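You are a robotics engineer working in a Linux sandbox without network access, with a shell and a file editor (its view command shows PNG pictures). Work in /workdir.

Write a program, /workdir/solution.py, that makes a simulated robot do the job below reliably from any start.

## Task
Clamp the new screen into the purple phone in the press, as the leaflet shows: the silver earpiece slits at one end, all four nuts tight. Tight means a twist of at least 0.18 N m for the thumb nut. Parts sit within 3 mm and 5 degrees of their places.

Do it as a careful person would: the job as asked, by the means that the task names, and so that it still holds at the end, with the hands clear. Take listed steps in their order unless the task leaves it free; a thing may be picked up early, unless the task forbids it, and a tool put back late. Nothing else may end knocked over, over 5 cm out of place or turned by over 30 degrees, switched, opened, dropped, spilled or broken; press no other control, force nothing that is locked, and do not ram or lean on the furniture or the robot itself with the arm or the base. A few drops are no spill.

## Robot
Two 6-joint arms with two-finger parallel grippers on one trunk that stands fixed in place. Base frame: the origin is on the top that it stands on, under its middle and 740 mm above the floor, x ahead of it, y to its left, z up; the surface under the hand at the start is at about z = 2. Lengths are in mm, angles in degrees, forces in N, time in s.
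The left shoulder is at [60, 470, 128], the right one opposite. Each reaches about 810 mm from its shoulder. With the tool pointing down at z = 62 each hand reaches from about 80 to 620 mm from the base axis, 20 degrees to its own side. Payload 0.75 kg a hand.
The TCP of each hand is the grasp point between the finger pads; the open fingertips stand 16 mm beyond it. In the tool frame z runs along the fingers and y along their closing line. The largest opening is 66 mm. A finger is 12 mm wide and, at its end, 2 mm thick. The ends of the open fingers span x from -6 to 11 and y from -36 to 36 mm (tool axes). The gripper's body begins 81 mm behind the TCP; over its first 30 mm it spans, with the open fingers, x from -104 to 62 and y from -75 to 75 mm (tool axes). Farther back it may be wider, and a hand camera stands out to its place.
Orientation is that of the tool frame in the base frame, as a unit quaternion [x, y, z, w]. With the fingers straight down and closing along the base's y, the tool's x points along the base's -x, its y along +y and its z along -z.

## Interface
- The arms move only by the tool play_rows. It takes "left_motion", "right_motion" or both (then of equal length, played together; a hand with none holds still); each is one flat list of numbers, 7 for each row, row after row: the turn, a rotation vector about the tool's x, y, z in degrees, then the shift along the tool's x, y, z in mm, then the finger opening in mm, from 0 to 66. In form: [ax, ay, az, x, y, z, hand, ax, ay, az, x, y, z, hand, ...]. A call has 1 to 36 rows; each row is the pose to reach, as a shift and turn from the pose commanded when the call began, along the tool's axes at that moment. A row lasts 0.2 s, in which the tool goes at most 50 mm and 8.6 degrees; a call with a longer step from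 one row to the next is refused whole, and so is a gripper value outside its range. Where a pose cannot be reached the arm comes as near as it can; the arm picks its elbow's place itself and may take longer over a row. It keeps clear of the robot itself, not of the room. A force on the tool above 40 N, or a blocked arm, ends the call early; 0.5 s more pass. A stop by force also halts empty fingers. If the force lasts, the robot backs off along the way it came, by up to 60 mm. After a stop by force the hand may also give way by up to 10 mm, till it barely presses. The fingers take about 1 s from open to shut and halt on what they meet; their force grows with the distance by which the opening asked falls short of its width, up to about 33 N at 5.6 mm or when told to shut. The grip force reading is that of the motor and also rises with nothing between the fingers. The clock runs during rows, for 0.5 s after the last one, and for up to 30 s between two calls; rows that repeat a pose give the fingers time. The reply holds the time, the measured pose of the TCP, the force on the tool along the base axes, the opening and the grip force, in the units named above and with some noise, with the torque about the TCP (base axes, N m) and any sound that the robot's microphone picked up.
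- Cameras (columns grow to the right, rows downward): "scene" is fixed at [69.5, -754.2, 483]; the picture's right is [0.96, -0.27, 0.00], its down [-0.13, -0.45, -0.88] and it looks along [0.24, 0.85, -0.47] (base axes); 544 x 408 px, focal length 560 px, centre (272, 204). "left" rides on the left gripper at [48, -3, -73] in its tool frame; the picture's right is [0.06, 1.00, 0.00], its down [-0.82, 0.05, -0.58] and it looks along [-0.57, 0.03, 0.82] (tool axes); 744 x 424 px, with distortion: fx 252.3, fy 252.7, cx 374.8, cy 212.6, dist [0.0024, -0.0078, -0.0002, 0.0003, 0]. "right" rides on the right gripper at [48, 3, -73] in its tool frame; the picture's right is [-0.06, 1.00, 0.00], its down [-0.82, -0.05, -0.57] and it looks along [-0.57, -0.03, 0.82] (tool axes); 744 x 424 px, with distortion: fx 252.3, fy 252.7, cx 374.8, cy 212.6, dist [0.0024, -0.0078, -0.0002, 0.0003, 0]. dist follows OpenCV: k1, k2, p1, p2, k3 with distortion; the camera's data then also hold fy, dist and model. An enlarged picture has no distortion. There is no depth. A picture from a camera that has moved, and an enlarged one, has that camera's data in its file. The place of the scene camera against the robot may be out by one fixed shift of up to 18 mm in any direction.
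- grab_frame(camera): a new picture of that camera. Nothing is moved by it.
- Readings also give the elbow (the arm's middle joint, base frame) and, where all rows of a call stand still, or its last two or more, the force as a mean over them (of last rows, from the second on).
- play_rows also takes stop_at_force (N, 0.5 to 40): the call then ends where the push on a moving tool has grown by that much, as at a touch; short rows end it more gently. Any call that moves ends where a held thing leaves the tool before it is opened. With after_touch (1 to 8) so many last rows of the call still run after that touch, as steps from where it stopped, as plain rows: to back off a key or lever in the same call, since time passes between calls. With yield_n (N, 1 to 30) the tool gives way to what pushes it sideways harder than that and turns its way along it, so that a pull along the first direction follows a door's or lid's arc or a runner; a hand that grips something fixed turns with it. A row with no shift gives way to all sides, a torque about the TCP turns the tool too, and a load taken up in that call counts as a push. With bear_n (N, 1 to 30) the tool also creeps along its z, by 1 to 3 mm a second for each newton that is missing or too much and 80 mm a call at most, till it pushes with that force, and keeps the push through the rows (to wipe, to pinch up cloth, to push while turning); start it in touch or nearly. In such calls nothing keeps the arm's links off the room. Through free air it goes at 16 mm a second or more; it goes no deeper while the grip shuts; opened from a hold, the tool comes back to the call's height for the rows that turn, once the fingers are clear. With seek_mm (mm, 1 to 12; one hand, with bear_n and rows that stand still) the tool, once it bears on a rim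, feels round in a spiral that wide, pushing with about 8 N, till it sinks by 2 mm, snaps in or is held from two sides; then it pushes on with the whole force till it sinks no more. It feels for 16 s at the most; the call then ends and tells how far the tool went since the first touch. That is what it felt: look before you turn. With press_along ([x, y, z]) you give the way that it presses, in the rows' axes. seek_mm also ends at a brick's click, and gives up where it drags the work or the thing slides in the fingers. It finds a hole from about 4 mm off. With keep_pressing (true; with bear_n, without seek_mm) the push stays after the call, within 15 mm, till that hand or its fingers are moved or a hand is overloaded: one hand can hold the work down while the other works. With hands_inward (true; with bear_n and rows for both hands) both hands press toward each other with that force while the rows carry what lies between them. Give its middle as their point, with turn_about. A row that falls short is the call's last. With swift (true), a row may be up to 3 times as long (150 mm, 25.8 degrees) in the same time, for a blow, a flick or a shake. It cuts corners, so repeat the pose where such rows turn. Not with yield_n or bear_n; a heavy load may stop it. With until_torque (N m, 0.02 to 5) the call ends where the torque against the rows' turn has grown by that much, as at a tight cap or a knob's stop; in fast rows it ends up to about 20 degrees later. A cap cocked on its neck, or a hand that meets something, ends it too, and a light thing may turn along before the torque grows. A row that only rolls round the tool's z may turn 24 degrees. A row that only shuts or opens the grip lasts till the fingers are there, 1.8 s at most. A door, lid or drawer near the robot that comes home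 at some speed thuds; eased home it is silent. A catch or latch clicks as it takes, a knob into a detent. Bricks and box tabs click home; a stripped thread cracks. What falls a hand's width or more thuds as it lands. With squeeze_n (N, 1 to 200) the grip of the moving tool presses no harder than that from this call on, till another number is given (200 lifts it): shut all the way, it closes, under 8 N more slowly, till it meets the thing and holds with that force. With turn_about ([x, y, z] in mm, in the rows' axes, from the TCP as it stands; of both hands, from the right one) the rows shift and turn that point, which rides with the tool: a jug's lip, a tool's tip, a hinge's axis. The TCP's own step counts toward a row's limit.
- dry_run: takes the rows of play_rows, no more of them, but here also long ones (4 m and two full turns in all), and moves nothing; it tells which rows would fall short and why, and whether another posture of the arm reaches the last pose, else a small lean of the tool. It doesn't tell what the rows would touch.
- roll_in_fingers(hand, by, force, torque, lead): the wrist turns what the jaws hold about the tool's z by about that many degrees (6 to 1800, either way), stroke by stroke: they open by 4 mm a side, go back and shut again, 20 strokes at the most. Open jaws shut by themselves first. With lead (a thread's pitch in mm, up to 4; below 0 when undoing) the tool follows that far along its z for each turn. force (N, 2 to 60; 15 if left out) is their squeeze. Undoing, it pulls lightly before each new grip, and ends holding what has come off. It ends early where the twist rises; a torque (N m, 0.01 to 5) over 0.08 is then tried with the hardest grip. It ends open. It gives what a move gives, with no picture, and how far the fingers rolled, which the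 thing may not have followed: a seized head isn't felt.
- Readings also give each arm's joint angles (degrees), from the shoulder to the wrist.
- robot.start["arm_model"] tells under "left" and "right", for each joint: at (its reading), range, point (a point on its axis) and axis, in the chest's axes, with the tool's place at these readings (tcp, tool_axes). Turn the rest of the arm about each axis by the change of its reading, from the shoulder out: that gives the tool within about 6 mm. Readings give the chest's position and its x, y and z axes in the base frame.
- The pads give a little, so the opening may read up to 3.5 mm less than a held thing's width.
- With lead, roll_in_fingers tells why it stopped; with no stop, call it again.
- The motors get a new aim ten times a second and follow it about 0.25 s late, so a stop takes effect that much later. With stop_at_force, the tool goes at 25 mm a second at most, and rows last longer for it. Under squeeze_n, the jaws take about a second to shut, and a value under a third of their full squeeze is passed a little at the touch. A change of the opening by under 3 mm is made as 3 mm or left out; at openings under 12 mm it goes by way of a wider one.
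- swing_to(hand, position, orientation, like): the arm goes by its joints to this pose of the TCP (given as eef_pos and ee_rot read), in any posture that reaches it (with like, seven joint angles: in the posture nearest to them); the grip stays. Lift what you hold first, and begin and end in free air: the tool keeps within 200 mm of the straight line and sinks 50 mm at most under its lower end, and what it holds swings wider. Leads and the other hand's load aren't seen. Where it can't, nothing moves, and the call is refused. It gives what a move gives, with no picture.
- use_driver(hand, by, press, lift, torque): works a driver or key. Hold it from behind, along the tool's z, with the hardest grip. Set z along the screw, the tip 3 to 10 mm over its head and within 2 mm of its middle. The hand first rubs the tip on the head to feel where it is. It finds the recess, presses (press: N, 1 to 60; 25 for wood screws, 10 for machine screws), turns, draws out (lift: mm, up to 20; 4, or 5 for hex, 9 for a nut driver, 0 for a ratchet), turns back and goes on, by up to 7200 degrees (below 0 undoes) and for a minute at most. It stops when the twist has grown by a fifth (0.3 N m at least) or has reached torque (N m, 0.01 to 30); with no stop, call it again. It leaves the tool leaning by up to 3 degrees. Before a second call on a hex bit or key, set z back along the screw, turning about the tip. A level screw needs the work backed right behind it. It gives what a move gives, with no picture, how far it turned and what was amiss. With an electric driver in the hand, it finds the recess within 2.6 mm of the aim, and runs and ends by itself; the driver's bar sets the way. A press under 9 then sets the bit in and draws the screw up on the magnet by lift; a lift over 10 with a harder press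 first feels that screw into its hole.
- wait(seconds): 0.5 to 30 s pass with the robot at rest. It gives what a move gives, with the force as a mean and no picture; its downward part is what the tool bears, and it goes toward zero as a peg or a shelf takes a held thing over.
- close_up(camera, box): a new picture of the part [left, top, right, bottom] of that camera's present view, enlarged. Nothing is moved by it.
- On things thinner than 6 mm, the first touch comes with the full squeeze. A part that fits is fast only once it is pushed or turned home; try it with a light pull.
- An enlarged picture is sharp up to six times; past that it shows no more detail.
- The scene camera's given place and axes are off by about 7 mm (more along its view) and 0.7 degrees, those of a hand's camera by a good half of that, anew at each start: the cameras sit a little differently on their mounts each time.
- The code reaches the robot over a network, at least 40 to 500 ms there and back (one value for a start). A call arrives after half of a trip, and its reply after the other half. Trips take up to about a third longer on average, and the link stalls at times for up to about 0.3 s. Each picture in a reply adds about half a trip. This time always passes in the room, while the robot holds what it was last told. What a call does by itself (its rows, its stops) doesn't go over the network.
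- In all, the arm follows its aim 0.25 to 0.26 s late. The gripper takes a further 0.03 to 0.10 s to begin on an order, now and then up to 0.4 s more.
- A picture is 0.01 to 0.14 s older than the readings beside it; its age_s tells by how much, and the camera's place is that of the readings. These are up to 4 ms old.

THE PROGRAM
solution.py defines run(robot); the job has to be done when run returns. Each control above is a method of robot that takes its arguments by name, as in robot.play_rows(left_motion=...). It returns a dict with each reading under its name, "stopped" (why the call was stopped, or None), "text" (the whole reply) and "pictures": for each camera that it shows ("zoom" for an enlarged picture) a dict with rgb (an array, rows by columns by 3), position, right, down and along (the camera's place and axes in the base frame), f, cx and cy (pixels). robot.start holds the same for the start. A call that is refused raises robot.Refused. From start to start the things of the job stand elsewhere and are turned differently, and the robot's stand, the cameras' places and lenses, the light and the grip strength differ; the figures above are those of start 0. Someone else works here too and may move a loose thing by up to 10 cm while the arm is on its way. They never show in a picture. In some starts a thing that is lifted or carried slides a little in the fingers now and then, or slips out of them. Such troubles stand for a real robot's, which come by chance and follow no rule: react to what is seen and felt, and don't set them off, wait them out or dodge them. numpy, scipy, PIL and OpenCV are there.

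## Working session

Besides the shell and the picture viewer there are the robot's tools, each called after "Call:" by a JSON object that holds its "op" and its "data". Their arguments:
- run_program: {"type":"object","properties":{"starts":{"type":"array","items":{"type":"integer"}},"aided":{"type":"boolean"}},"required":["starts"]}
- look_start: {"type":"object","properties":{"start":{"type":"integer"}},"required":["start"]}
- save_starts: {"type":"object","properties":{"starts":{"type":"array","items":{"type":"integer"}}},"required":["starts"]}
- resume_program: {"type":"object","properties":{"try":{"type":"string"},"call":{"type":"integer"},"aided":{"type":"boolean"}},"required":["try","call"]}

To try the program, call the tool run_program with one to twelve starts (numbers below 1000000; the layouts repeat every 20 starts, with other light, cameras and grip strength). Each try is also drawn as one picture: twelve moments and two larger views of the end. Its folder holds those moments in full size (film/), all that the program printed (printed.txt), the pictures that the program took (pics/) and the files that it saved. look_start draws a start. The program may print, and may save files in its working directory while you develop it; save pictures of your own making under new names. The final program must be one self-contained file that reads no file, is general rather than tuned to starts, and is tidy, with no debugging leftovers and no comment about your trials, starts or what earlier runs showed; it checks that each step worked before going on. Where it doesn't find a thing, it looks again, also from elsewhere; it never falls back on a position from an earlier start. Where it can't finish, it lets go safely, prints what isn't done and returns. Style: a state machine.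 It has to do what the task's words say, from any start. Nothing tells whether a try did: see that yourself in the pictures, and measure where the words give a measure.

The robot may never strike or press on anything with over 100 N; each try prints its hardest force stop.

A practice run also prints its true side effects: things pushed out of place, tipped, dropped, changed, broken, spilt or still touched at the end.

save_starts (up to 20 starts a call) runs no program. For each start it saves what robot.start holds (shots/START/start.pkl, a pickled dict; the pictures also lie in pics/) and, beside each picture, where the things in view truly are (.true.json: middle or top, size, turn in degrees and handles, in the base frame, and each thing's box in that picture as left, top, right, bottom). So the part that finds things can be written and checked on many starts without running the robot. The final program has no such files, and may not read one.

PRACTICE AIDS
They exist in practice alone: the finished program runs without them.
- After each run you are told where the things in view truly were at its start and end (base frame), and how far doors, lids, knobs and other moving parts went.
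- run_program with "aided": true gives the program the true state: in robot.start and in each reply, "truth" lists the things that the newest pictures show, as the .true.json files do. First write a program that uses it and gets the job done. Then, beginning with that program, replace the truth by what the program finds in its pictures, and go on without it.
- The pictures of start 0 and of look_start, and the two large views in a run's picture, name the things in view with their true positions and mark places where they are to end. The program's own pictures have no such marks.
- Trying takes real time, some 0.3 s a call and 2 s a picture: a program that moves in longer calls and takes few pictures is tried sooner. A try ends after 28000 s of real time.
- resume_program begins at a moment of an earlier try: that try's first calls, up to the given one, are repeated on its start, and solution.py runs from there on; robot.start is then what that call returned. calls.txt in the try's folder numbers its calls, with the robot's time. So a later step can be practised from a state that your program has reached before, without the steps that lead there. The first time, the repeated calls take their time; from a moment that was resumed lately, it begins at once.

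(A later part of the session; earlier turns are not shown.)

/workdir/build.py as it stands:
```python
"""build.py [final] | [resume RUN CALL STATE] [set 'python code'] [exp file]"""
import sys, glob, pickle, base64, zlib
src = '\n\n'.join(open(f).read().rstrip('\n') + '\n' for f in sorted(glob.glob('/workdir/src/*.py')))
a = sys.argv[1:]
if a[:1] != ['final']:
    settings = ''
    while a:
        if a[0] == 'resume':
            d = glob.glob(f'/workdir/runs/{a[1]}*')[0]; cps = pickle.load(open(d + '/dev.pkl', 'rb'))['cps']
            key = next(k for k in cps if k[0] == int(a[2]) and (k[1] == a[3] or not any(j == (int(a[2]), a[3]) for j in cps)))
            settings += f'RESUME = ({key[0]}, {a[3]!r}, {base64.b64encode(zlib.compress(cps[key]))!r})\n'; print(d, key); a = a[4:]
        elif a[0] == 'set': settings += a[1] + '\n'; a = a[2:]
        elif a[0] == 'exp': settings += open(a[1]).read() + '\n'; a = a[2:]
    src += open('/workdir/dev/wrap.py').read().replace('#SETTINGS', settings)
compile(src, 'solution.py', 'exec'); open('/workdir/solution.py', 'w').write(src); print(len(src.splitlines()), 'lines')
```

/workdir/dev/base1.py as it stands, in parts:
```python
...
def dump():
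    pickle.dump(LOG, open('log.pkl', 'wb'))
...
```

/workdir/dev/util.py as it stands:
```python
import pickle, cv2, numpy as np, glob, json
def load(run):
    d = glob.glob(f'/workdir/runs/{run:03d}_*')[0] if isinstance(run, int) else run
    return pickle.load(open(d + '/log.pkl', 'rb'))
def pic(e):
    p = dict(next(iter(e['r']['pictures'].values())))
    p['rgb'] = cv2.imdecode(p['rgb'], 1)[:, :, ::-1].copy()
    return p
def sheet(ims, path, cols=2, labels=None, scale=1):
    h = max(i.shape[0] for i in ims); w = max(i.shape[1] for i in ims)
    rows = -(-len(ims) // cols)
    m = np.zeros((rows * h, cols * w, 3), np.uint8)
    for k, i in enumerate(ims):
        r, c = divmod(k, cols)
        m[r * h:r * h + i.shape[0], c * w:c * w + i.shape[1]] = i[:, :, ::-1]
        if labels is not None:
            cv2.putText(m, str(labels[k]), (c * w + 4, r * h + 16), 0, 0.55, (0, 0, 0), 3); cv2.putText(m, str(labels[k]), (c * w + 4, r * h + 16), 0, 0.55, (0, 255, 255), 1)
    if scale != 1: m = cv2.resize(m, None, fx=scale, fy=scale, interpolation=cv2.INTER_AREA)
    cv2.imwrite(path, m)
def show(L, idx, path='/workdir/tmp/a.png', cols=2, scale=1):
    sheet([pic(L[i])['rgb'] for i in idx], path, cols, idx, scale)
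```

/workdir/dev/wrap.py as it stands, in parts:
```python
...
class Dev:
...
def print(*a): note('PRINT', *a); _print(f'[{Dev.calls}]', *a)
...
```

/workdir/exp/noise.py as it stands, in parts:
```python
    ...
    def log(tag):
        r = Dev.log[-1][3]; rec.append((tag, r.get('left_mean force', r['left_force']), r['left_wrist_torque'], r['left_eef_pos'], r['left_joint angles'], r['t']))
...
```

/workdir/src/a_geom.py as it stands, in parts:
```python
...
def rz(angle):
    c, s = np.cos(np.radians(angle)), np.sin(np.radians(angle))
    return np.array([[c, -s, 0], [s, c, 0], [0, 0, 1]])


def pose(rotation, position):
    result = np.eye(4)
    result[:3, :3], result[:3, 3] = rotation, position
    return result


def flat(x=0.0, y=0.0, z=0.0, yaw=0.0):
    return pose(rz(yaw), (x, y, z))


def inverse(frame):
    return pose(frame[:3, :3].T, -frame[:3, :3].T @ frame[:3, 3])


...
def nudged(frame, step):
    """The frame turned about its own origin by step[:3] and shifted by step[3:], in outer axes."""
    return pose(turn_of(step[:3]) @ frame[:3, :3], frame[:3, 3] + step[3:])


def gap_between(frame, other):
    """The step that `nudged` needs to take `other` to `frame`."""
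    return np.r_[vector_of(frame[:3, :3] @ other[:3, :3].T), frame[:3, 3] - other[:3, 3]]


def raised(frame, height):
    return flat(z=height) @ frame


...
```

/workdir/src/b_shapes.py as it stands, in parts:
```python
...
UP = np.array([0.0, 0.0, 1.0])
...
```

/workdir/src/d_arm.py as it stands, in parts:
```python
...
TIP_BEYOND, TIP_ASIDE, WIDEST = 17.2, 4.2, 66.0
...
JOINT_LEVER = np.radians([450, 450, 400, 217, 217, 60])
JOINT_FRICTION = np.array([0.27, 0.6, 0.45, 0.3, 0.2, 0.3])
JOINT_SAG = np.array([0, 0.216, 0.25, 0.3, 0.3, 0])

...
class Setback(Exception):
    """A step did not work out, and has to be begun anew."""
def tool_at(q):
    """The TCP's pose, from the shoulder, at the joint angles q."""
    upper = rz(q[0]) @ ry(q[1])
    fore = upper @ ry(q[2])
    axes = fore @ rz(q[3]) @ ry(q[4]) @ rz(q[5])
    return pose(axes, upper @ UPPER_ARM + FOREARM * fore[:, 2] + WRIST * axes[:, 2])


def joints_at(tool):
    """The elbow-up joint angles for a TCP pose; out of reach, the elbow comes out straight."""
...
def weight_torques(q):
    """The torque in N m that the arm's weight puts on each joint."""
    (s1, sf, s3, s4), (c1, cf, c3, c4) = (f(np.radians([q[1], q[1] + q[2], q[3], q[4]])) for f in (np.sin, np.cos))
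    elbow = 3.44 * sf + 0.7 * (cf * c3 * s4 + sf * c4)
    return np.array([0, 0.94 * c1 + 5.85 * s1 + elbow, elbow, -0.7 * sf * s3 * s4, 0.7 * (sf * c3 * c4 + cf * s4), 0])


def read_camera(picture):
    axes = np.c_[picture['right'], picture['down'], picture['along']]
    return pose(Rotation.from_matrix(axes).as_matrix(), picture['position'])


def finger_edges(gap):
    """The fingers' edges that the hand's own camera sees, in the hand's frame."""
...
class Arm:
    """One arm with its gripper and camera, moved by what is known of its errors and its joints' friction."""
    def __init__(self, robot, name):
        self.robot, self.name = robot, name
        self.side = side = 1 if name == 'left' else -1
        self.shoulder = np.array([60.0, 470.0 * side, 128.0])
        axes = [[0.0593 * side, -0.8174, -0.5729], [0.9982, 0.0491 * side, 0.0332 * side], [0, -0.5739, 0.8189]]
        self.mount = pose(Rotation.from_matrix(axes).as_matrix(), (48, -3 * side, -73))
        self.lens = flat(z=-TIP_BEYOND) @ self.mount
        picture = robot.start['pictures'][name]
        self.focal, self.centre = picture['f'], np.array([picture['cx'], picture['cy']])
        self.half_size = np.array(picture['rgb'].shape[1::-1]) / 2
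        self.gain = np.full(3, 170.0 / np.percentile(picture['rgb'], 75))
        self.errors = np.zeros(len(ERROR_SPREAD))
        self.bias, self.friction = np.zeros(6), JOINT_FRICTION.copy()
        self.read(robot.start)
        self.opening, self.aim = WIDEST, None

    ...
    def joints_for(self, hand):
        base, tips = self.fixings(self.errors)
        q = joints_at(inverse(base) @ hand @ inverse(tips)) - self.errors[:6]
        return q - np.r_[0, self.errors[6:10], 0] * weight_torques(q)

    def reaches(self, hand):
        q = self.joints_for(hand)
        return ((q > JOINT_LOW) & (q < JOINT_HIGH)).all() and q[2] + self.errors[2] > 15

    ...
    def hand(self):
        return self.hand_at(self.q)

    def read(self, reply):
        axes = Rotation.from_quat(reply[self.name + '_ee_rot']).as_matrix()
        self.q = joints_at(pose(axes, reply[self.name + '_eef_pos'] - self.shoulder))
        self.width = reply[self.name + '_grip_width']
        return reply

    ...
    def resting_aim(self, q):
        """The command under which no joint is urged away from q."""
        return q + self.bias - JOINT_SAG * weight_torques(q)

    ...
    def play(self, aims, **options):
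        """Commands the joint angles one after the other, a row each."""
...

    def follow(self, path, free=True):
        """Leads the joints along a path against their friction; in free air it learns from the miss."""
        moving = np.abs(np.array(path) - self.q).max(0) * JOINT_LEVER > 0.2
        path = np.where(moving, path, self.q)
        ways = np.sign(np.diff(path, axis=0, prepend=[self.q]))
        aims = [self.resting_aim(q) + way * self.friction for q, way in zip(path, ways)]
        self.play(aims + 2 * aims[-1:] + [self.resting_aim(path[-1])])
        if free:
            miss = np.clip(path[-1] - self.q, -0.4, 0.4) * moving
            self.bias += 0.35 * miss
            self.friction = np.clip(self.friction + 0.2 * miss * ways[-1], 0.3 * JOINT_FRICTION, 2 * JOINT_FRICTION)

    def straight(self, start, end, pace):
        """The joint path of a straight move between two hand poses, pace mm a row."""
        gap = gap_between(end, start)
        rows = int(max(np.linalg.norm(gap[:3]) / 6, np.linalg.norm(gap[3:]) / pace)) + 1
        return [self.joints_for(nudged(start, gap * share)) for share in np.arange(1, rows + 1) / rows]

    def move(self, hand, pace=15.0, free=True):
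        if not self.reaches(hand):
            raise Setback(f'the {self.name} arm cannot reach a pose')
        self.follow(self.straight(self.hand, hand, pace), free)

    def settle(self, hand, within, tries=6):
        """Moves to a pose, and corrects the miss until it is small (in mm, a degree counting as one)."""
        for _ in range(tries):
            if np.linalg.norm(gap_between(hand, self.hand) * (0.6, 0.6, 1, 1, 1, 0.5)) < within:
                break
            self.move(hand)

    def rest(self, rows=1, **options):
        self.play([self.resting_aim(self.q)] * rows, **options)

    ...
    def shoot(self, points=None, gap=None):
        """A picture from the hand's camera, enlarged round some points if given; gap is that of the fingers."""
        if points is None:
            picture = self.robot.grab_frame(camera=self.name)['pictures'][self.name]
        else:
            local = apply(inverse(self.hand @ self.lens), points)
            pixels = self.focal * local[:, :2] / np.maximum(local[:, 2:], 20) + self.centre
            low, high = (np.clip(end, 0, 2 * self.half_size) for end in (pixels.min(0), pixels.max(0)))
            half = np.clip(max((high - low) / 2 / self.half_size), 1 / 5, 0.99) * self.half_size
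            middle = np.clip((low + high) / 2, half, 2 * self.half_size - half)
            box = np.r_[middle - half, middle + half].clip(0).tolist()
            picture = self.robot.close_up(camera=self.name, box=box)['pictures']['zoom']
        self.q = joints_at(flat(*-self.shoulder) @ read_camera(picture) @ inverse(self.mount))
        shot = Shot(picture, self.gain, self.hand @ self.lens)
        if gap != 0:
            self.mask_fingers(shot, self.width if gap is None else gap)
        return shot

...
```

```bash
cd /workdir/dev && cat > t_read.py <<'EOF'
from lib import *
for run in ('008_start0','008_start13'):
  D=pickle.load(open(f'../runs/{run}/dev.pkl','rb')); log={c:(n,k,r) for c,n,k,r in D['log']}
  print(list(log[D['shots'][3]['call']][2]), log[D['shots'][3]['call']][2]['text'][:300])
  for s in D['shots'][::2]:
    c=s['call']
    if log[c-1][0]!='play_rows': continue
    r=log[c-1][2]; h=s['arm']; sh=np.array([60,470*(1 if h=='left' else -1),128.]); q=s['q']; k=-1 if h=='left' else 1
    if h+'_motion' not in log[c-1][1]: continue
    T=tool_at(q); ja=np.array(r[h+'_joint angles'])[[0,1,3,4,5,6]]*[k,1,1,k,1,k]
    print(h[0],q.round(),'tcp',r[h+'_eef_pos']-sh-T[:3,3],'ja',ja-q, 'fk', tool_at(ja)[:3,3]-T[:3,3], r['chest position'], r['chest axes'][0])
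EOF
python3 t_read.py
```

```text
['stopped', 'text', 'taken'] taken
l [  0. -11.  97.   0.  94.   0.] tcp [ 0.43 -0.36 -0.15] ja [-0.04  0.1  -0.03 -0.04  0.04 -0.01] fk [ 0.2  -0.34 -0.32] [-0.0, -0.1, 128.0] [1.0, 0.0, 0.0]
l [-65. -17.  99.  -0.  88.  -0.] tcp [0.49 0.16 0.08] ja [0.06 0.04 0.01 0.01 0.03 0.16] fk [ 0.3   0.15 -0.26] [-0.0, -0.1, 128.0] [1.0, 0.0, 0.0]
l [-66. -17. 125.  -3.  44.  -0.] tcp [ 0.46  0.06 -0.16] ja [0.05 0.05 0.03 0.03 0.06 0.2 ] fk [ 0.22  0.41 -0.61] [-0.0, -0.1, 128.0] [1.0, 0.0, 0.0]
l [ -75.   39.   41.    2.  101. -133.] tcp [ 0.99 -0.6   0.16] ja [ 0.04  0.05 -0.09  0.02 -0.08  0.15] fk [ 0.58 -0.4  -0.  ] [-0.0, -0.1, 128.0] [1.0, 0.0, 0.0]
l [-40.   7.  95. -23.  73.  86.] tcp [ 0.97  0.2  -0.06] ja [ 0.03  0.01 -0.04  0.16 -0.07  0.11] fk [ 0.83  0.29 -0.05] [-0.0, -0.1, 128.0] [1.0, 0.0, 0.0]
r [ 94.  18.  80. -22.  80.  78.] tcp [-0.5   0.67  0.08] ja [ 0.06  0.18 -0.14  0.05  0.07 -0.07] fk [-0.69  0.48 -0.74] [-0.0, -0.1, 128.0] [1.0, 0.0, 0.0]
r [69. 19. 80. -1. 74. -5.] tcp [-0.47  0.24 -0.19] ja [ 0.15  0.01 -0.08 -0.1   0.14 -0.02] fk [-0.86  0.19  0.33] [-0.0, -0.1, 128.0] [1.0, 0.0, 0.0]
r [  62.   41.   31.    2.  112. -136.] tcp [ 0.61  0.36 -0.19] ja [ 0.08  0.03 -0.1  -0.23 -0.1  -0.14] fk [0.28 0.52 0.2 ] [-0.0, -0.1, 128.0] [1.0, 0.0, 0.0]
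l [-48. -24. 110.  -3.  91.   0.] tcp [0.7  0.09 0.15] ja [ 0.09  0.04 -0.04 -0.02  0.05  0.13] fk [0.27 0.17 0.02] [-0.0, -0.1, 128.0] [1.0, 0.0, 0.0]
l [-30.  -2.  89.  -3.  91.   1.] tcp [ 0.53 -0.14  0.12] ja [ 0.03  0.06 -0.13 -0.01  0.    0.03] fk [ 0.53 -0.15  0.31] [-0.0, -0.1, 128.0] [1.0, 0.0, 0.0]
r [ 49.  34.  34.  -1. 112.  -5.] tcp [-0.44  0.21 -0.27] ja [ 0.04 -0.03  0.02 -0.11  0.01 -0.03] fk [-0.11 -0.07  0.21] [-0.0, -0.1, 128.0] [1.0, 0.0, 0.0]
r [38.  7. 78. -1. 97. -5.] tcp [-0.36  0.42 -0.01] ja [ 0.06  0.02  0.05 -0.05  0.02 -0.04] fk [-0.27  0.07 -0.43] [-0.0, -0.1, 128.0] [1.0, 0.0, 0.0]
l [-49.   3. 126.  -3.  48.   1.] tcp [-0.11  0.67 -0.22] ja [0.08 0.01 0.06 0.01 0.17 0.1 ] fk [-0.31  1.02 -0.32] [-0.0, -0.1, 128.0] [1.0, 0.0, 0.0]
['stopped', 'text', 'taken'] taken
l [  0. -11.  97.   0.  94.  -0.] tcp [-0.81 -0.15 -0.12] ja [-0.07 -0.21  0.23 -0.04  0.03  0.06] fk [-1.3  -0.53 -0.13] [0.0, 0.1, 127.9] [1.0, 0.0, 0.0]
l [-65. -17.  99.  -0.  88.  -0.] tcp [-1.17  0.03  0.13] ja [-0.22 -0.06  0.01  0.14  0.09 -0.13] fk [-0.82  0.15  0.22] [0.0, 0.1, 127.9] [1.0, 0.0, 0.0]
l [-74. -14. 122.  -3.  45.  -0.] tcp [-0.94  0.18 -0.01] ja [-0.15 -0.07  0.04  0.16  0.02 -0.2 ] fk [-0.65  0.12  0.18] [0.0, 0.1, 127.9] [1.0, 0.0, 0.0]
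l [ -81.   33.   52.    2.   96. -129.] tcp [-0.88 -0.24 -0.18] ja [-0.13 -0.11  0.19  0.07 -0.24 -0.09] fk [-0.84 -0.31 -0.03] [0.0, 0.1, 127.9] [1.0, 0.0, 0.0]
l [-45.   6.  97. -23.  73.  91.] tcp [-0.75  0.61  0.15] ja [-0.11 -0.2   0.26  0.19 -0.12 -0.06] fk [-0.84  0.66 -0.25] [0.0, 0.1, 127.9] [1.0, 0.0, 0.0]
r [100.  15.  84. -22.  77.  82.] tcp [-0.17 -0.81 -0.12] ja [ 0.01 -0.04  0.15  0.05  0.01 -0.03] fk [-0.1  -0.72 -0.55] [0.0, 0.1, 127.9] [1.0, 0.0, 0.0]
r [75. 16. 86. -1. 70. -3.] tcp [ 0.16 -0.88 -0.21] ja [-0.05 -0.04  0.17 -0.1  -0.05 -0.06] fk [ 0.55 -0.81 -0.6 ] [0.0, 0.1, 127.9] [1.0, 0.0, 0.0]
r [  68.   42.   29.    2.  110. -134.] tcp [ 0.64 -0.6  -0.03] ja [-0.07 -0.35  0.78 -0.25 -0.49 -0.2 ] fk [ 1.29 -0.67 -0.65] [0.0, 0.1, 127.9] [1.0, 0.0, 0.0]
l [-58. -21. 107.  -4.  91.   4.] tcp [-1.01  0.28 -0.07] ja [-0.2  -0.04  0.1   0.05  0.06 -0.13] fk [-0.95  0.18 -0.4 ] [0.0, 0.1, 127.9] [1.0, 0.0, 0.0]
l [-51.  16.  64.  -4.  97.   4.] tcp [-1.01  0.2   0.22] ja [-0.09 -0.19  0.23  0.04 -0.01 -0.05] fk [-1.05  0.43  0.19] [0.0, 0.1, 127.9] [1.0, 0.0, 0.0]
l [-59.  -8. 131.  -4.  54. -26.] tcp [-1.27 -0.19  0.16] ja [-0.19 -0.14  0.12  0.    0.04 -0.09] fk [-1.19  0.2   0.14] [0.0, 0.1, 127.9] [1.0, 0.0, 0.0]
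l [-73.  11. 106.  -4.  60.  20.] tcp [-0.93  0.49  0.05] ja [-0.16 -0.13  0.12  0.17  0.07 -0.11] fk [-0.79  0.71  0.23] [0.0, 0.1, 127.9] [1.0, 0.0, 0.0]
l [-73.  13. 107.  -4.  57.  20.] tcp [-1.19  0.35 -0.1 ] ja [-0.22 -0.04  0.1   0.15 -0.01 -0.15] fk [-1.19  0.27 -0.2 ] [0.0, 0.1, 127.9] [1.0, 0.0, 0.0]
l [-73.  12. 107.  -4.  59.  20.] tcp [-0.86  0.83 -0.16] ja [-0.16 -0.08  0.21  0.14  0.04 -0.19] fk [-1.    1.1  -0.44] [0.0, 0.1, 127.9] [1.0, 0.0, 0.0]
```

```bash
cd /workdir && python3 - <<'EOF'
import pickle, numpy as np
for s in range(20):
    d=pickle.load(open(f'shots/{s}/start.pkl','rb')); m=d['arm_model']
    print(s, m['left']['point'][1], m['right']['point'][1], d['chest position'], d['chest axes'][0], end=' | ' if s%2==0 else '\n')
EOF
cat > exp/noise.py <<'EOF'
def EXPERIMENT(job):
    arm = job.arms[0]; rec = []; R = Dev.robot; rng = np.random.default_rng(0)
    def read(self, reply):
        angles = np.array(reply[self.name + '_joint angles'])[[0, 1, 3, 4, 5, 6]]; angles[[0, 3, 5]] *= -self.side
        self.q = joints_at(pose(tool_at(angles)[:3, :3], reply[self.name + '_eef_pos'] - self.shoulder)); self.width = reply[self.name + '_grip_width']; return reply
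    Arm.read = read; arm.bias[:] = 0; arm.friction = np.array([0.27, 0.6, 0.45, 0.2, 0.15, 0.25])
    arm.move(raised(arm.hand, 30)); H0 = arm.hand; arm.bias[:] = 0
    for kick in (0, 1.5, 5):
        for n in range(9):
            H = nudged(H0, rng.normal(size=6) * (0.3, 0.3, 1, 3, 3, 3))
            arm.move(nudged(raised(H, 14), rng.normal(size=6) * (0.3, 0.3, 0.5, 1, 1, 1)), free=False); e0 = gap_between(arm.hand, raised(H, 14))
            q = arm.joints_for(raised(H, 6)); ways = np.sign(arm.joints_for(raised(H, 5)) - q); ways[[0, 3, 5]] = 1
            aim = arm.resting_aim(q) + ways * arm.friction; A = tool_at(aim)
            back = np.zeros(6); back[[0, 3]] = -1.0; back[5] = -kick - 1.0
            top = joints_at(raised(A, 8))
            arm.play([top + back] * 2 + [top] + [joints_at(raised(A, z)) for z in (5, 2, 0)]); e1 = gap_between(arm.hand, raised(H, 6)); d1 = arm.q - q
            out = [e0, e1]
            for z in (3, 0):
                e = out[-1]; tan = rz(arm.q[0])[:, 1]; fix = -0.7 * e[3:]; fix -= tan * (fix @ tan)
                A = flat(*(fix + (0, 0, -3))) @ A
                if z == 3: A = flat(*(-tan * np.radians(0.27) * 434)) @ A
                mid = (arm.aim + joints_at(A)) / 2
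                arm.play([joints_at(pose(A[:3, :3], tool_at(mid)[:3, 3])), joints_at(A)]); out.append(gap_between(arm.hand, raised(H, z)))
            M = rz(arm.q[0]).T; rec.append((kick, [np.r_[M @ e[:3], M @ e[3:]] for e in out], d1))
    pickle.dump(rec, open('rec.pkl', 'wb'))
EOF
python3 build.py resume 008_start0 89 align exp exp/noise.py
```

```text
0 [60.0, 470.0, 0.0] [60.0, -470.0, 0.0] [-0.0, -0.1, 128.0] [1.0, 0.0004, 0.0] | 1 [60.0, 470.0, 0.0] [60.0, -470.0, 0.0] [-0.0, 0.0, 127.9] [1.0, 0.0004, 0.0]
2 [60.0, 470.0, 0.0] [60.0, -470.0, 0.0] [0.1, 0.2, 128.0] [1.0, 0.0, 0.0] | 3 [60.0, 470.0, 0.0] [60.0, -470.0, 0.0] [0.1, -0.0, 127.8] [1.0, 0.0, 0.0]
4 [60.0, 470.0, 0.0] [60.0, -470.0, 0.0] [-0.0, -0.1, 127.8] [1.0, 0.0004, 0.0] | 5 [60.0, 470.0, 0.0] [60.0, -470.0, 0.0] [0.1, 0.1, 128.0] [1.0, 0.0, 0.0]
6 [60.0, 470.0, 0.0] [60.0, -470.0, 0.0] [0.2, -0.0, 128.0] [1.0, 0.0, 0.0] | 7 [60.0, 470.0, 0.0] [60.0, -470.0, 0.0] [-0.1, -0.1, 127.9] [1.0, 0.0, 0.0]
8 [60.0, 470.0, 0.0] [60.0, -470.0, 0.0] [-0.0, 0.0, 127.8] [1.0, 0.0, 0.0] | 9 [60.0, 470.0, 0.0] [60.0, -470.0, 0.0] [-0.1, -0.2, 128.0] [1.0, 0.0004, 0.0]
10 [60.0, 470.0, 0.0] [60.0, -470.0, 0.0] [-0.0, 0.0, 128.0] [1.0, 0.0004, 0.0] | 11 [60.0, 470.0, 0.0] [60.0, -470.0, 0.0] [0.0, -0.1, 128.0] [1.0, 0.0004, 0.0]
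12 [60.0, 470.0, 0.0] [60.0, -470.0, 0.0] [-0.0, 0.0, 127.9] [1.0, 0.0004, 0.0] | 13 [60.0, 470.0, 0.0] [60.0, -470.0, 0.0] [0.0, 0.1, 127.9] [1.0, 0.0, 0.0]
14 [60.0, 470.0, 0.0] [60.0, -470.0, 0.0] [0.2, 0.2, 128.0] [1.0, 0.0, 0.0] | 15 [60.0, 470.0, 0.0] [60.0, -470.0, 0.0] [-0.0, -0.1, 128.2] [1.0, 0.0, 0.0]
16 [60.0, 470.0, 0.0] [60.0, -470.0, 0.0] [-0.1, 0.1, 128.1] [1.0, 0.0, 0.0] | 17 [60.0, 470.0, 0.0] [60.0, -470.0, 0.0] [-0.0, 0.1, 127.9] [1.0, 0.0, 0.0]
18 [60.0, 470.0, 0.0] [60.0, -470.0, 0.0] [-0.2, 0.1, 127.9] [1.0, 0.0, 0.0] | 19 [60.0, 470.0, 0.0] [60.0, -470.0, 0.0] [-0.0, -0.1, 128.2] [1.0, 0.0, 0.0]
/workdir/runs/008_start0 (89, 'align')
1380 lines
```

Call:
{"op": "resume_program", "data": {"try": "008_start0", "call": 89}}

```text
start 0: the program ran to its end; ended at 310 s after 109 calls; force stops 0; side effects: sp stop3 is still touched; picture: runs/014_start0/film.png
truly, at the start (base frame, mm): corner stop middle [361.0, 214.0, 8.0], turned -88.0 degrees; corner stop middle [437.0, 104.0, 8.0], turned 122.0 degrees; corner stop middle [480.0, 288.0, 7.0], turned -128.0 degrees; corner stop middle [276.0, 224.0, 8.0], turned 40.0 degrees; base pad middle [365.0, 111.0, 12.0], turned -88.0 degrees; glued phone body middle [344.0, 328.0, 6.0], turned -96.0 degrees; new screen middle [369.0, -32.0, 10.0], turned -88.0 degrees; top pad middle [419.0, -248.0, 6.0], turned 160.0 degrees; pressure plate middle [175.0, -229.0, 20.0], turned -68.0 degrees; nylon spacer middle [444.0, 154.0, 7.0], turned 106.0 degrees; nylon spacer middle [221.0, 287.0, 7.0], turned -163.0 degrees; nylon spacer middle [244.0, -113.0, 7.0], turned -107.0 degrees; nylon spacer middle [321.0, -198.0, 7.0], turned -167.0 degrees; thumb nut middle [457.0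, 49.0, 9.0], turned -97.0 degrees; thumb nut middle [460.0, -8.0, 9.0], turned -85.0 degrees; thumb nut middle [448.0, -65.0, 9.0], turned -121.0 degrees
truly, at the end (base frame, mm): corner stop middle [361.0, 214.0, 8.0], turned -88.0 degrees; corner stop middle [437.0, 104.0, 8.0], turned 122.0 degrees; corner stop middle [480.0, 288.0, 7.0], turned -128.0 degrees; corner stop middle [283.0, 90.0, 92.0], turned 1.0 degrees; base pad middle [365.0, 111.0, 12.0], turned -88.0 degrees; glued phone body middle [344.0, 328.0, 6.0], turned -96.0 degrees; new screen middle [369.0, -32.0, 10.0], turned -88.0 degrees; top pad middle [419.0, -248.0, 6.0], turned 160.0 degrees; pressure plate middle [175.0, -229.0, 20.0], turned -68.0 degrees; nylon spacer middle [444.0, 154.0, 7.0], turned 106.0 degrees; nylon spacer middle [221.0, 287.0, 7.0], turned -163.0 degrees; nylon spacer middle [244.0, -113.0, 7.0], turned -107.0 degrees; nylon spacer middle [321.0, -198.0, 7.0], turned -167.0 degrees; thumb nut middle [457.0, 49.0, 9.0], turned -97.0 degrees; thumb nut middle [460.0, -8.0, 9.0], turned -85.0 degrees; thumb nut middle [448.0, -65.0, 9.0], turned -121.0 degrees
calls 198 sim 310 real 233 cpu 1
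```

```bash
cd /workdir && python3 -c "
import pickle, numpy as np
np.set_printoptions(linewidth=200,precision=2,suppress=True)
rec=pickle.load(open('runs/014_start0/rec.pkl','rb'))
for k,es,d in rec: print(k,*[np.round(e*100).astype(int) for e in es[1:]],np.round(d*100).astype(int))
for k in (0,1.5,5):
    E=np.array([es for kk,es,d in rec if kk==k]); print(k,'mean\n',E.mean(0),'\nsd\n',E.std(0))
"
```

```text
0 [ 11 -51  -3 196  16 325] [ 11 -51  -1 139  25 185] [ 12 -51  -1 -36  13 -34] [ -3 -16 -39  11   5  -4]
0 [ 24 -37 -34 232 -29 245] [ 25 -37 -32  62 -34   6] [ 25 -37 -31 -16 -24  77] [-15   3 -54  25  13  10]
0 [ -3 -53  -1 196 -42 286] [ -2 -64 -10 127 -59 145] [ -2 -53  -8  -3 -32  67] [ -4 -17 -32  -3  -5  -3]
0 [ 14 -51  -5 220 -24 414] [ 14 -51 -14  62 -24  55] [ 14 -51 -13  -3 -31  66] [-10 -16 -57  15  22 -10]
0 [ 23 -46 -25 213 -79 414] [ 23 -36 -23  35 -70  46] [ 23 -36 -23  -4 -71  16] [-21 -15 -60  24  29  -4]
0 [  0 -40 -25 344 -97 379] [ 10 -10 -26  36 -56 -83] [ 19 -30 -30 -29 -13 -84] [-12  14 -95   0  41  12]
0 [ 30 -55 -25 220 -79 316] [ 29 -65 -35 125 -82  95] [ 29 -65 -35  10 -75  36] [-25 -15 -40  31  -1  -9]
0 [ 35 -47 -32 259 -42 391] [ 35 -47 -30   5  -7 -16] [ 36 -47 -30 -27 -57  93] [-22  -5 -70  36  27  -2]
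0 [ 22 -44 -20 195 -91 289] [ 22 -24 -18  28 -78  83] [ 22 -44 -18   6 -42  40] [-23 -10 -42  23   8 -10]
1.5 [ 17 -49  16 260  -9 341] [ 18 -48  17  78   6 112] [ 18 -39  19 -11 -13  -6] [-10  -5 -60  19  16 -32]
1.5 [ 37 -63  -8 222 192 318] [ 37 -52  -7  46 223  61] [ 37 -72  -7  45 214  98] [  8 -20 -33  39 -10   3]
1.5 [ 10 -71  -6 198 -46 362] [ 10 -81  -4 121 -34  92] [ 11 -61 -13 -41 -32  -4] [-11 -32 -24  10 -15  -8]
1.5 [ 36 -62 -27 199  60 321] [ 36 -52 -26 115  72  53] [ 37 -52 -26   0  58  -7] [ -9 -23 -28  37 -10   7]
1.5 [ 40 -64  -8 270  -9 393] [ 41 -55  -7  19 -28  26] [ 40 -64  -7  29 -11 -15] [-21 -17 -52  43   5 -27]
1.5 [ 33 -56   9 213 -13 326] [ 33 -56  10  90  24 147] [ 33 -56  10 -52  27  18] [-18 -18 -38  35   0 -38]
1.5 [ 21 -38  -8 185  18 290] [ 21 -38   2  56  23  51] [ 21 -38   3  71  14 120] [ -8  -8 -45  22  15  -7]
1.5 [ 10 -48  17 237   7 234] [ 10 -37   8 -13  15 -83] [ 10 -37   9   7  49 117] [ -4  -2 -43  11  -3 -25]
1.5 [ 29 -62   3 163 -39 262] [ 29 -62   4  94 -12 103] [ 29 -62   4   6 -19  93] [-20 -27 -12  31 -24 -33]
5 [ 28 -52 -27 233  26 356] [ 28 -52 -36 121  23 117] [ 28 -61 -36  28  45  56] [-10 -14 -50  29  11   8]
5 [ 29 -61 -18 241 -76 307] [ 29 -41 -16  71 -50  61] [ 30 -41 -16 -32 -82 -29] [-25 -15 -39  31  -8 -17]
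5 [ -3 -67 -16 236 -26 373] [ 17 -47 -22  52  41  90] [ 17 -57 -21  71  53  39] [ -2 -24 -38  -3  -5  15]
5 [  4 -73  22 185 -18 267] [ 14 -53  20  47   7  82] [ 14 -73  10  10  -4 100] [ -4 -31  -6   5 -36 -28]
5 [ 20 -41 -11 166 -31 117] [ 21 -41 -19  32 -34 -12] [ 21 -51 -19  33 -34  87] [-14  -5 -16  21 -21 -10]
5 [  3 -69  -9 147  72 269] [  4 -49  -8  78  53  82] [  4 -69  -8  45  51  59] [  9 -35   0   2 -34  17]
5 [  2 -45  -7 290  14 341] [  3 -25  -4  42  29  26] [  3 -45  -3   1  32  24] [  2   3 -72   2  24   7]
5 [  3 -49  19 150  27 291] [  4 -49  21 119  21 161] [  4 -69  21  -5   0 -11] [  2 -22 -25   3  -2 -18]
5 [ 15 -84  14 255 -39 412] [ 15 -84  14  51  -2  74] [ 15 -84  14  -2 -29  94] [-12 -34 -31  16 -20 -32]
0 mean
 [[-0.12 -0.11  0.02  0.64 -0.55  2.59]
 [ 0.17 -0.47 -0.19  2.31 -0.52  3.4 ]
 [ 0.19 -0.43 -0.21  0.69 -0.43  0.57]
 [ 0.2  -0.46 -0.21 -0.11 -0.37  0.31]] 
sd
 [[0.21 0.46 0.29 1.31 1.14 0.88]
 [0.12 0.06 0.12 0.45 0.35 0.58]
 [0.11 0.17 0.1  0.47 0.34 0.77]
 [0.1  0.1  0.11 0.15 0.27 0.54]]
1.5 mean
 [[-0.19 -0.42 -0.09  1.75 -0.52  2.2 ]
 [ 0.26 -0.57 -0.01  2.16  0.18  3.16]
 [ 0.26 -0.53 -0.    0.67  0.32  0.62]
 [ 0.26 -0.53 -0.01  0.06  0.32  0.46]] 
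sd
 [[0.31 0.26 0.45 0.91 1.42 1.26]
 [0.11 0.1  0.13 0.33 0.68 0.46]
 [0.11 0.12 0.12 0.42 0.74 0.62]
 [0.11 0.12 0.13 0.37 0.71 0.56]]
5 mean
 [[-0.06 -0.35 -0.45  1.71 -0.92  2.08]
 [ 0.11 -0.6  -0.04  2.12 -0.06  3.04]
 [ 0.15 -0.49 -0.05  0.68  0.1   0.76]
 [ 0.15 -0.61 -0.06  0.17  0.03  0.46]] 
sd
 [[0.33 0.36 0.51 1.07 1.54 1.19]
 [0.11 0.14 0.17 0.48 0.42 0.8 ]
 [0.1  0.15 0.19 0.31 0.32 0.47]
 [0.1  0.13 0.18 0.29 0.43 0.43]]
```

```bash
cd /workdir/dev && cat > t_fric.py <<'EOF'
from lib import *
for run in sys.argv[1:]:
  D=pickle.load(open(f'../runs/{run}/dev.pkl','rb')); rows={'left':[], 'right':[]}; prev={'left':None,'right':None}
  for c,n,k,r in D['log']:
    f=r.get('follow')
    if not f: continue
    h=f['arm']; s=-1 if h=='left' else 1; sh=np.array([60,-470*s,128.])
    ja=np.array(r[h+'_joint angles'])[[0,1,3,4,5,6]]*[s,1,1,s,1,s]; q=joints_at(pose(tool_at(ja)[:3,:3], r[h+'_eef_pos']-sh))
    bias,fr=prev[h] or (np.zeros(6),f.get('friction0',np.array([0.27,0.6,0.45,0.3,0.2,0.3]))); prev[h]=f['bias'],f['friction']
    P=np.r_[[f['q0']],f['path']]; way=np.sign(P[-1]-P[-2]); big=np.abs(P[-1]-P[max(len(P)-3,0)])>0.5
    aim=P[-1]+bias-np.array([0,0.216,0.25,0.3,0.3,0])*weight_torques(P[-1])+way*fr
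    rows[h].append((aim-q,way,weight_torques(q),big))
  for h in rows:
    if len(rows[h])<8: continue
    Y,W,T,B=(np.array(a) for a in zip(*rows[h])); out=[]
    for j in range(6):
        m=B[:,j]; A=np.c_[W[m,j],-T[m,j] if j in(1,2,4) else np.ones(m.sum())]; x=np.linalg.lstsq(A,Y[m,j],rcond=None)[0]
        out.append(f'q{j} n{m.sum()} f{x[0]:.2f} s{x[1]:.3f} r{np.std(Y[m,j]-A@x):.2f}')
    print(run,h[0],' | '.join(out))
EOF
python3 t_fric.py 008_start0 008_start13 008_start3
```

```text
008_start0 l q0 n9 f0.10 s0.027 r0.18 | q1 n19 f0.64 s0.188 r0.22 | q2 n17 f0.39 s0.074 r0.21 | q3 n3 f0.70 s-0.185 r0.14 | q4 n20 f0.26 s1.493 r0.18 | q5 n6 f0.21 s0.114 r0.29
008_start0 r q0 n8 f-0.01 s-0.091 r0.12 | q1 n11 f0.64 s0.173 r0.33 | q2 n11 f0.17 s0.097 r0.33 | q3 n2 f0.00 s0.217 r0.10 | q4 n9 f0.24 s0.237 r0.14 | q5 n6 f0.37 s0.038 r0.18
008_start13 l q0 n10 f0.09 s-0.006 r0.13 | q1 n20 f0.55 s0.138 r0.23 | q2 n19 f0.28 s0.159 r0.19 | q3 n3 f0.39 s-0.147 r0.11 | q4 n20 f0.27 s1.049 r0.19 | q5 n6 f0.38 s0.061 r0.19
008_start13 r q0 n9 f0.06 s-0.088 r0.18 | q1 n12 f0.51 s0.158 r0.24 | q2 n12 f0.19 s0.111 r0.37 | q3 n2 f0.00 s0.094 r0.16 | q4 n9 f0.04 s1.105 r0.17 | q5 n6 f0.06 s-0.068 r0.12
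008_start3 l q0 n6 f0.00 s0.164 r0.47 | q1 n6 f0.00 s0.124 r0.23 | q2 n7 f0.07 s0.193 r0.36 | q3 n3 f0.00 s-0.021 r0.24 | q4 n7 f-0.23 s-0.122 r0.07 | q5 n6 f0.21 s0.006 r0.26
```

```bash
cd /workdir && python3 - <<'EOF'
import re
p='src/d_arm.py'; s=open(p).read()
s=s.replace("""JOINT_FRICTION = np.array([0.27, 0.6, 0.45, 0.3, 0.2, 0.3])
JOINT_SAG = np.array([0, 0.216, 0.25, 0.3, 0.3, 0])""","""JOINT_FRICTION = np.array([0.25, 0.58, 0.33, 0.12, 0.18, 0.28])
JOINT_SAG = np.array([0, 0.165, 0.11, 1.0, 1.0, 0])
SIDEWAYS = np.array([1, 0, 0, 1, 0, 1])""")
s=s.replace('''def read_camera(picture):
    axes = np.c_[picture['right'], picture['down'], picture['along']]
    return pose(Rotation.from_matrix(axes).as_matrix(), picture['position'])


''','')
s=s.replace("""        self.mount = pose(Rotation.from_matrix(axes).as_matrix(), (48, -3 * side, -73))
        self.lens = flat(z=-TIP_BEYOND) @ self.mount
""","""        self.lens = pose(Rotation.from_matrix(axes).as_matrix(), (48, -3 * side, -73 - TIP_BEYOND))
""")
s=s.replace("""        self.bias, self.friction = np.zeros(6), JOINT_FRICTION.copy()
""","""        self.bias, self.trim = np.zeros(6), np.zeros(6)
""")
s=s.replace("""        axes = Rotation.from_quat(reply[self.name + '_ee_rot']).as_matrix()
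        self.q = joints_at(pose(axes, reply[self.name + '_eef_pos'] - self.shoulder))
""","""        angles = np.delete(reply[self.name + '_joint angles'], 2) * np.where(SIDEWAYS, -self.side, 1)
        self.q = joints_at(pose(tool_at(angles)[:3, :3], reply[self.name + '_eef_pos'] - self.shoulder))
""")
s=s.replace("""        self.q = joints_at(flat(*-self.shoulder) @ read_camera(picture) @ inverse(self.mount))
""","")
a=s.index("    def follow(self"); b=s.index("    def straight(self")
s=s[:a]+'''    def leads(self, path):
        """The commands that take the joints along a path against their friction."""
        ways = np.sign(np.diff(path, axis=0, prepend=[self.q]))
        return [self.resting_aim(q) + way * JOINT_FRICTION for q, way in zip(path, ways)]

    def follow(self, path, free=True):
        """Goes along a joint path and relaxes at its end; in free air it learns from the miss."""
        moving = np.abs(np.array(path) - self.q).max(0) * JOINT_LEVER > 0.2
        path = np.where(moving, path, self.q)
        aims = self.leads(path)
        self.play(aims + aims[-1:] + [self.resting_aim(path[-1])])
        if free:
            self.bias += 0.15 * np.clip(path[-1] - self.q, -0.4, 0.4) * moving

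'''+s[b:]
a=s.index("    def settle(self"); b=s.index("    def rest(self")
s=s[:a]+'''    def hover(self, hand, within, tries=6):
        """Comes down to a pose, each joint always from the same side, until it is met within so many mm.

        The joints stay loaded, so that `sink` can go on from here without any lost motion.
        """
        if not self.reaches(hand):
            raise Setback(f'the {self.name} arm cannot reach a pose')
        q, top = self.joints_for(hand), self.joints_for(raised(hand, 6))
        path = [top - 0.3 * SIDEWAYS] * 2 + [top, (top + q) / 2, q]
        ways = np.where(SIDEWAYS, 1, np.sign(q - top))
        for attempt in range(tries):
            back = np.sign(path[0] - self.q)
            self.play([self.resting_aim(step) + self.trim + way * JOINT_FRICTION
                       for step, way in zip(path, [back, back, ways, ways, ways])])
            self.trim += max(0.8 / (attempt + 1), 0.35) * np.clip(q - self.q, -0.6, 0.6)
            miss = gap_between(hand, self.hand)
            if np.linalg.norm(miss * (0.5, 0.5, 1, 1, 1, 0.35)) < within * (1 + 0.1 * attempt):
                break
        outward = rz(self.q[0])[:, 0]
        self.slack = tool_at(self.aim)[:3, 3] - self.hand[:3, 3] - 0.3 * miss[3:] * (1, 1, 0) @ outward * outward
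        self.slack -= np.radians(JOINT_FRICTION[0]) * np.cross(UP, tool_at(self.q)[:3, 3])
        self.track = self.hand[:3, 3] + miss[3:] @ outward * outward

    def sink(self, height, pace=3.0):
        """Goes on straight down from a hover until the fingertips are at a height. Returns how far they stay over it."""
        start = tool_at(self.aim)
        end = np.r_[self.track[:2], height] + self.slack
        rows = int(np.linalg.norm(end - start[:3, 3]) / pace) + 1
        self.play([joints_at(pose(start[:3, :3], spot)) for spot in np.linspace(start[:3, 3], end, rows + 1)[1:]])
        return self.hand[2, 3] - height

'''+s[b:]
open(p,'w').write(s)
EOF
grep -n "friction\|settle" src/*.py dev/wrap.py
```

```text
src/d_arm.py:61:    """One arm with its gripper and camera, moved by what is known of its errors and its joints' friction."""
src/d_arm.py:141:        """The commands that take the joints along a path against their friction."""
src/h_job.py:132:        arm.settle(self.taking_pose(), 0.6, tries=3)
src/h_job.py:174:            arm.settle(raised(self.target, height), 0.8 if height > kind.entry + 4 else 0.45)
dev/wrap.py:54:    Dev.log[-1][3]['follow'] = dict(arm=arm.name, q0=q0, path=np.array(path), q=arm.q, bias=arm.bias.copy(), friction=arm.friction.copy(), a=a, k=k)
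```

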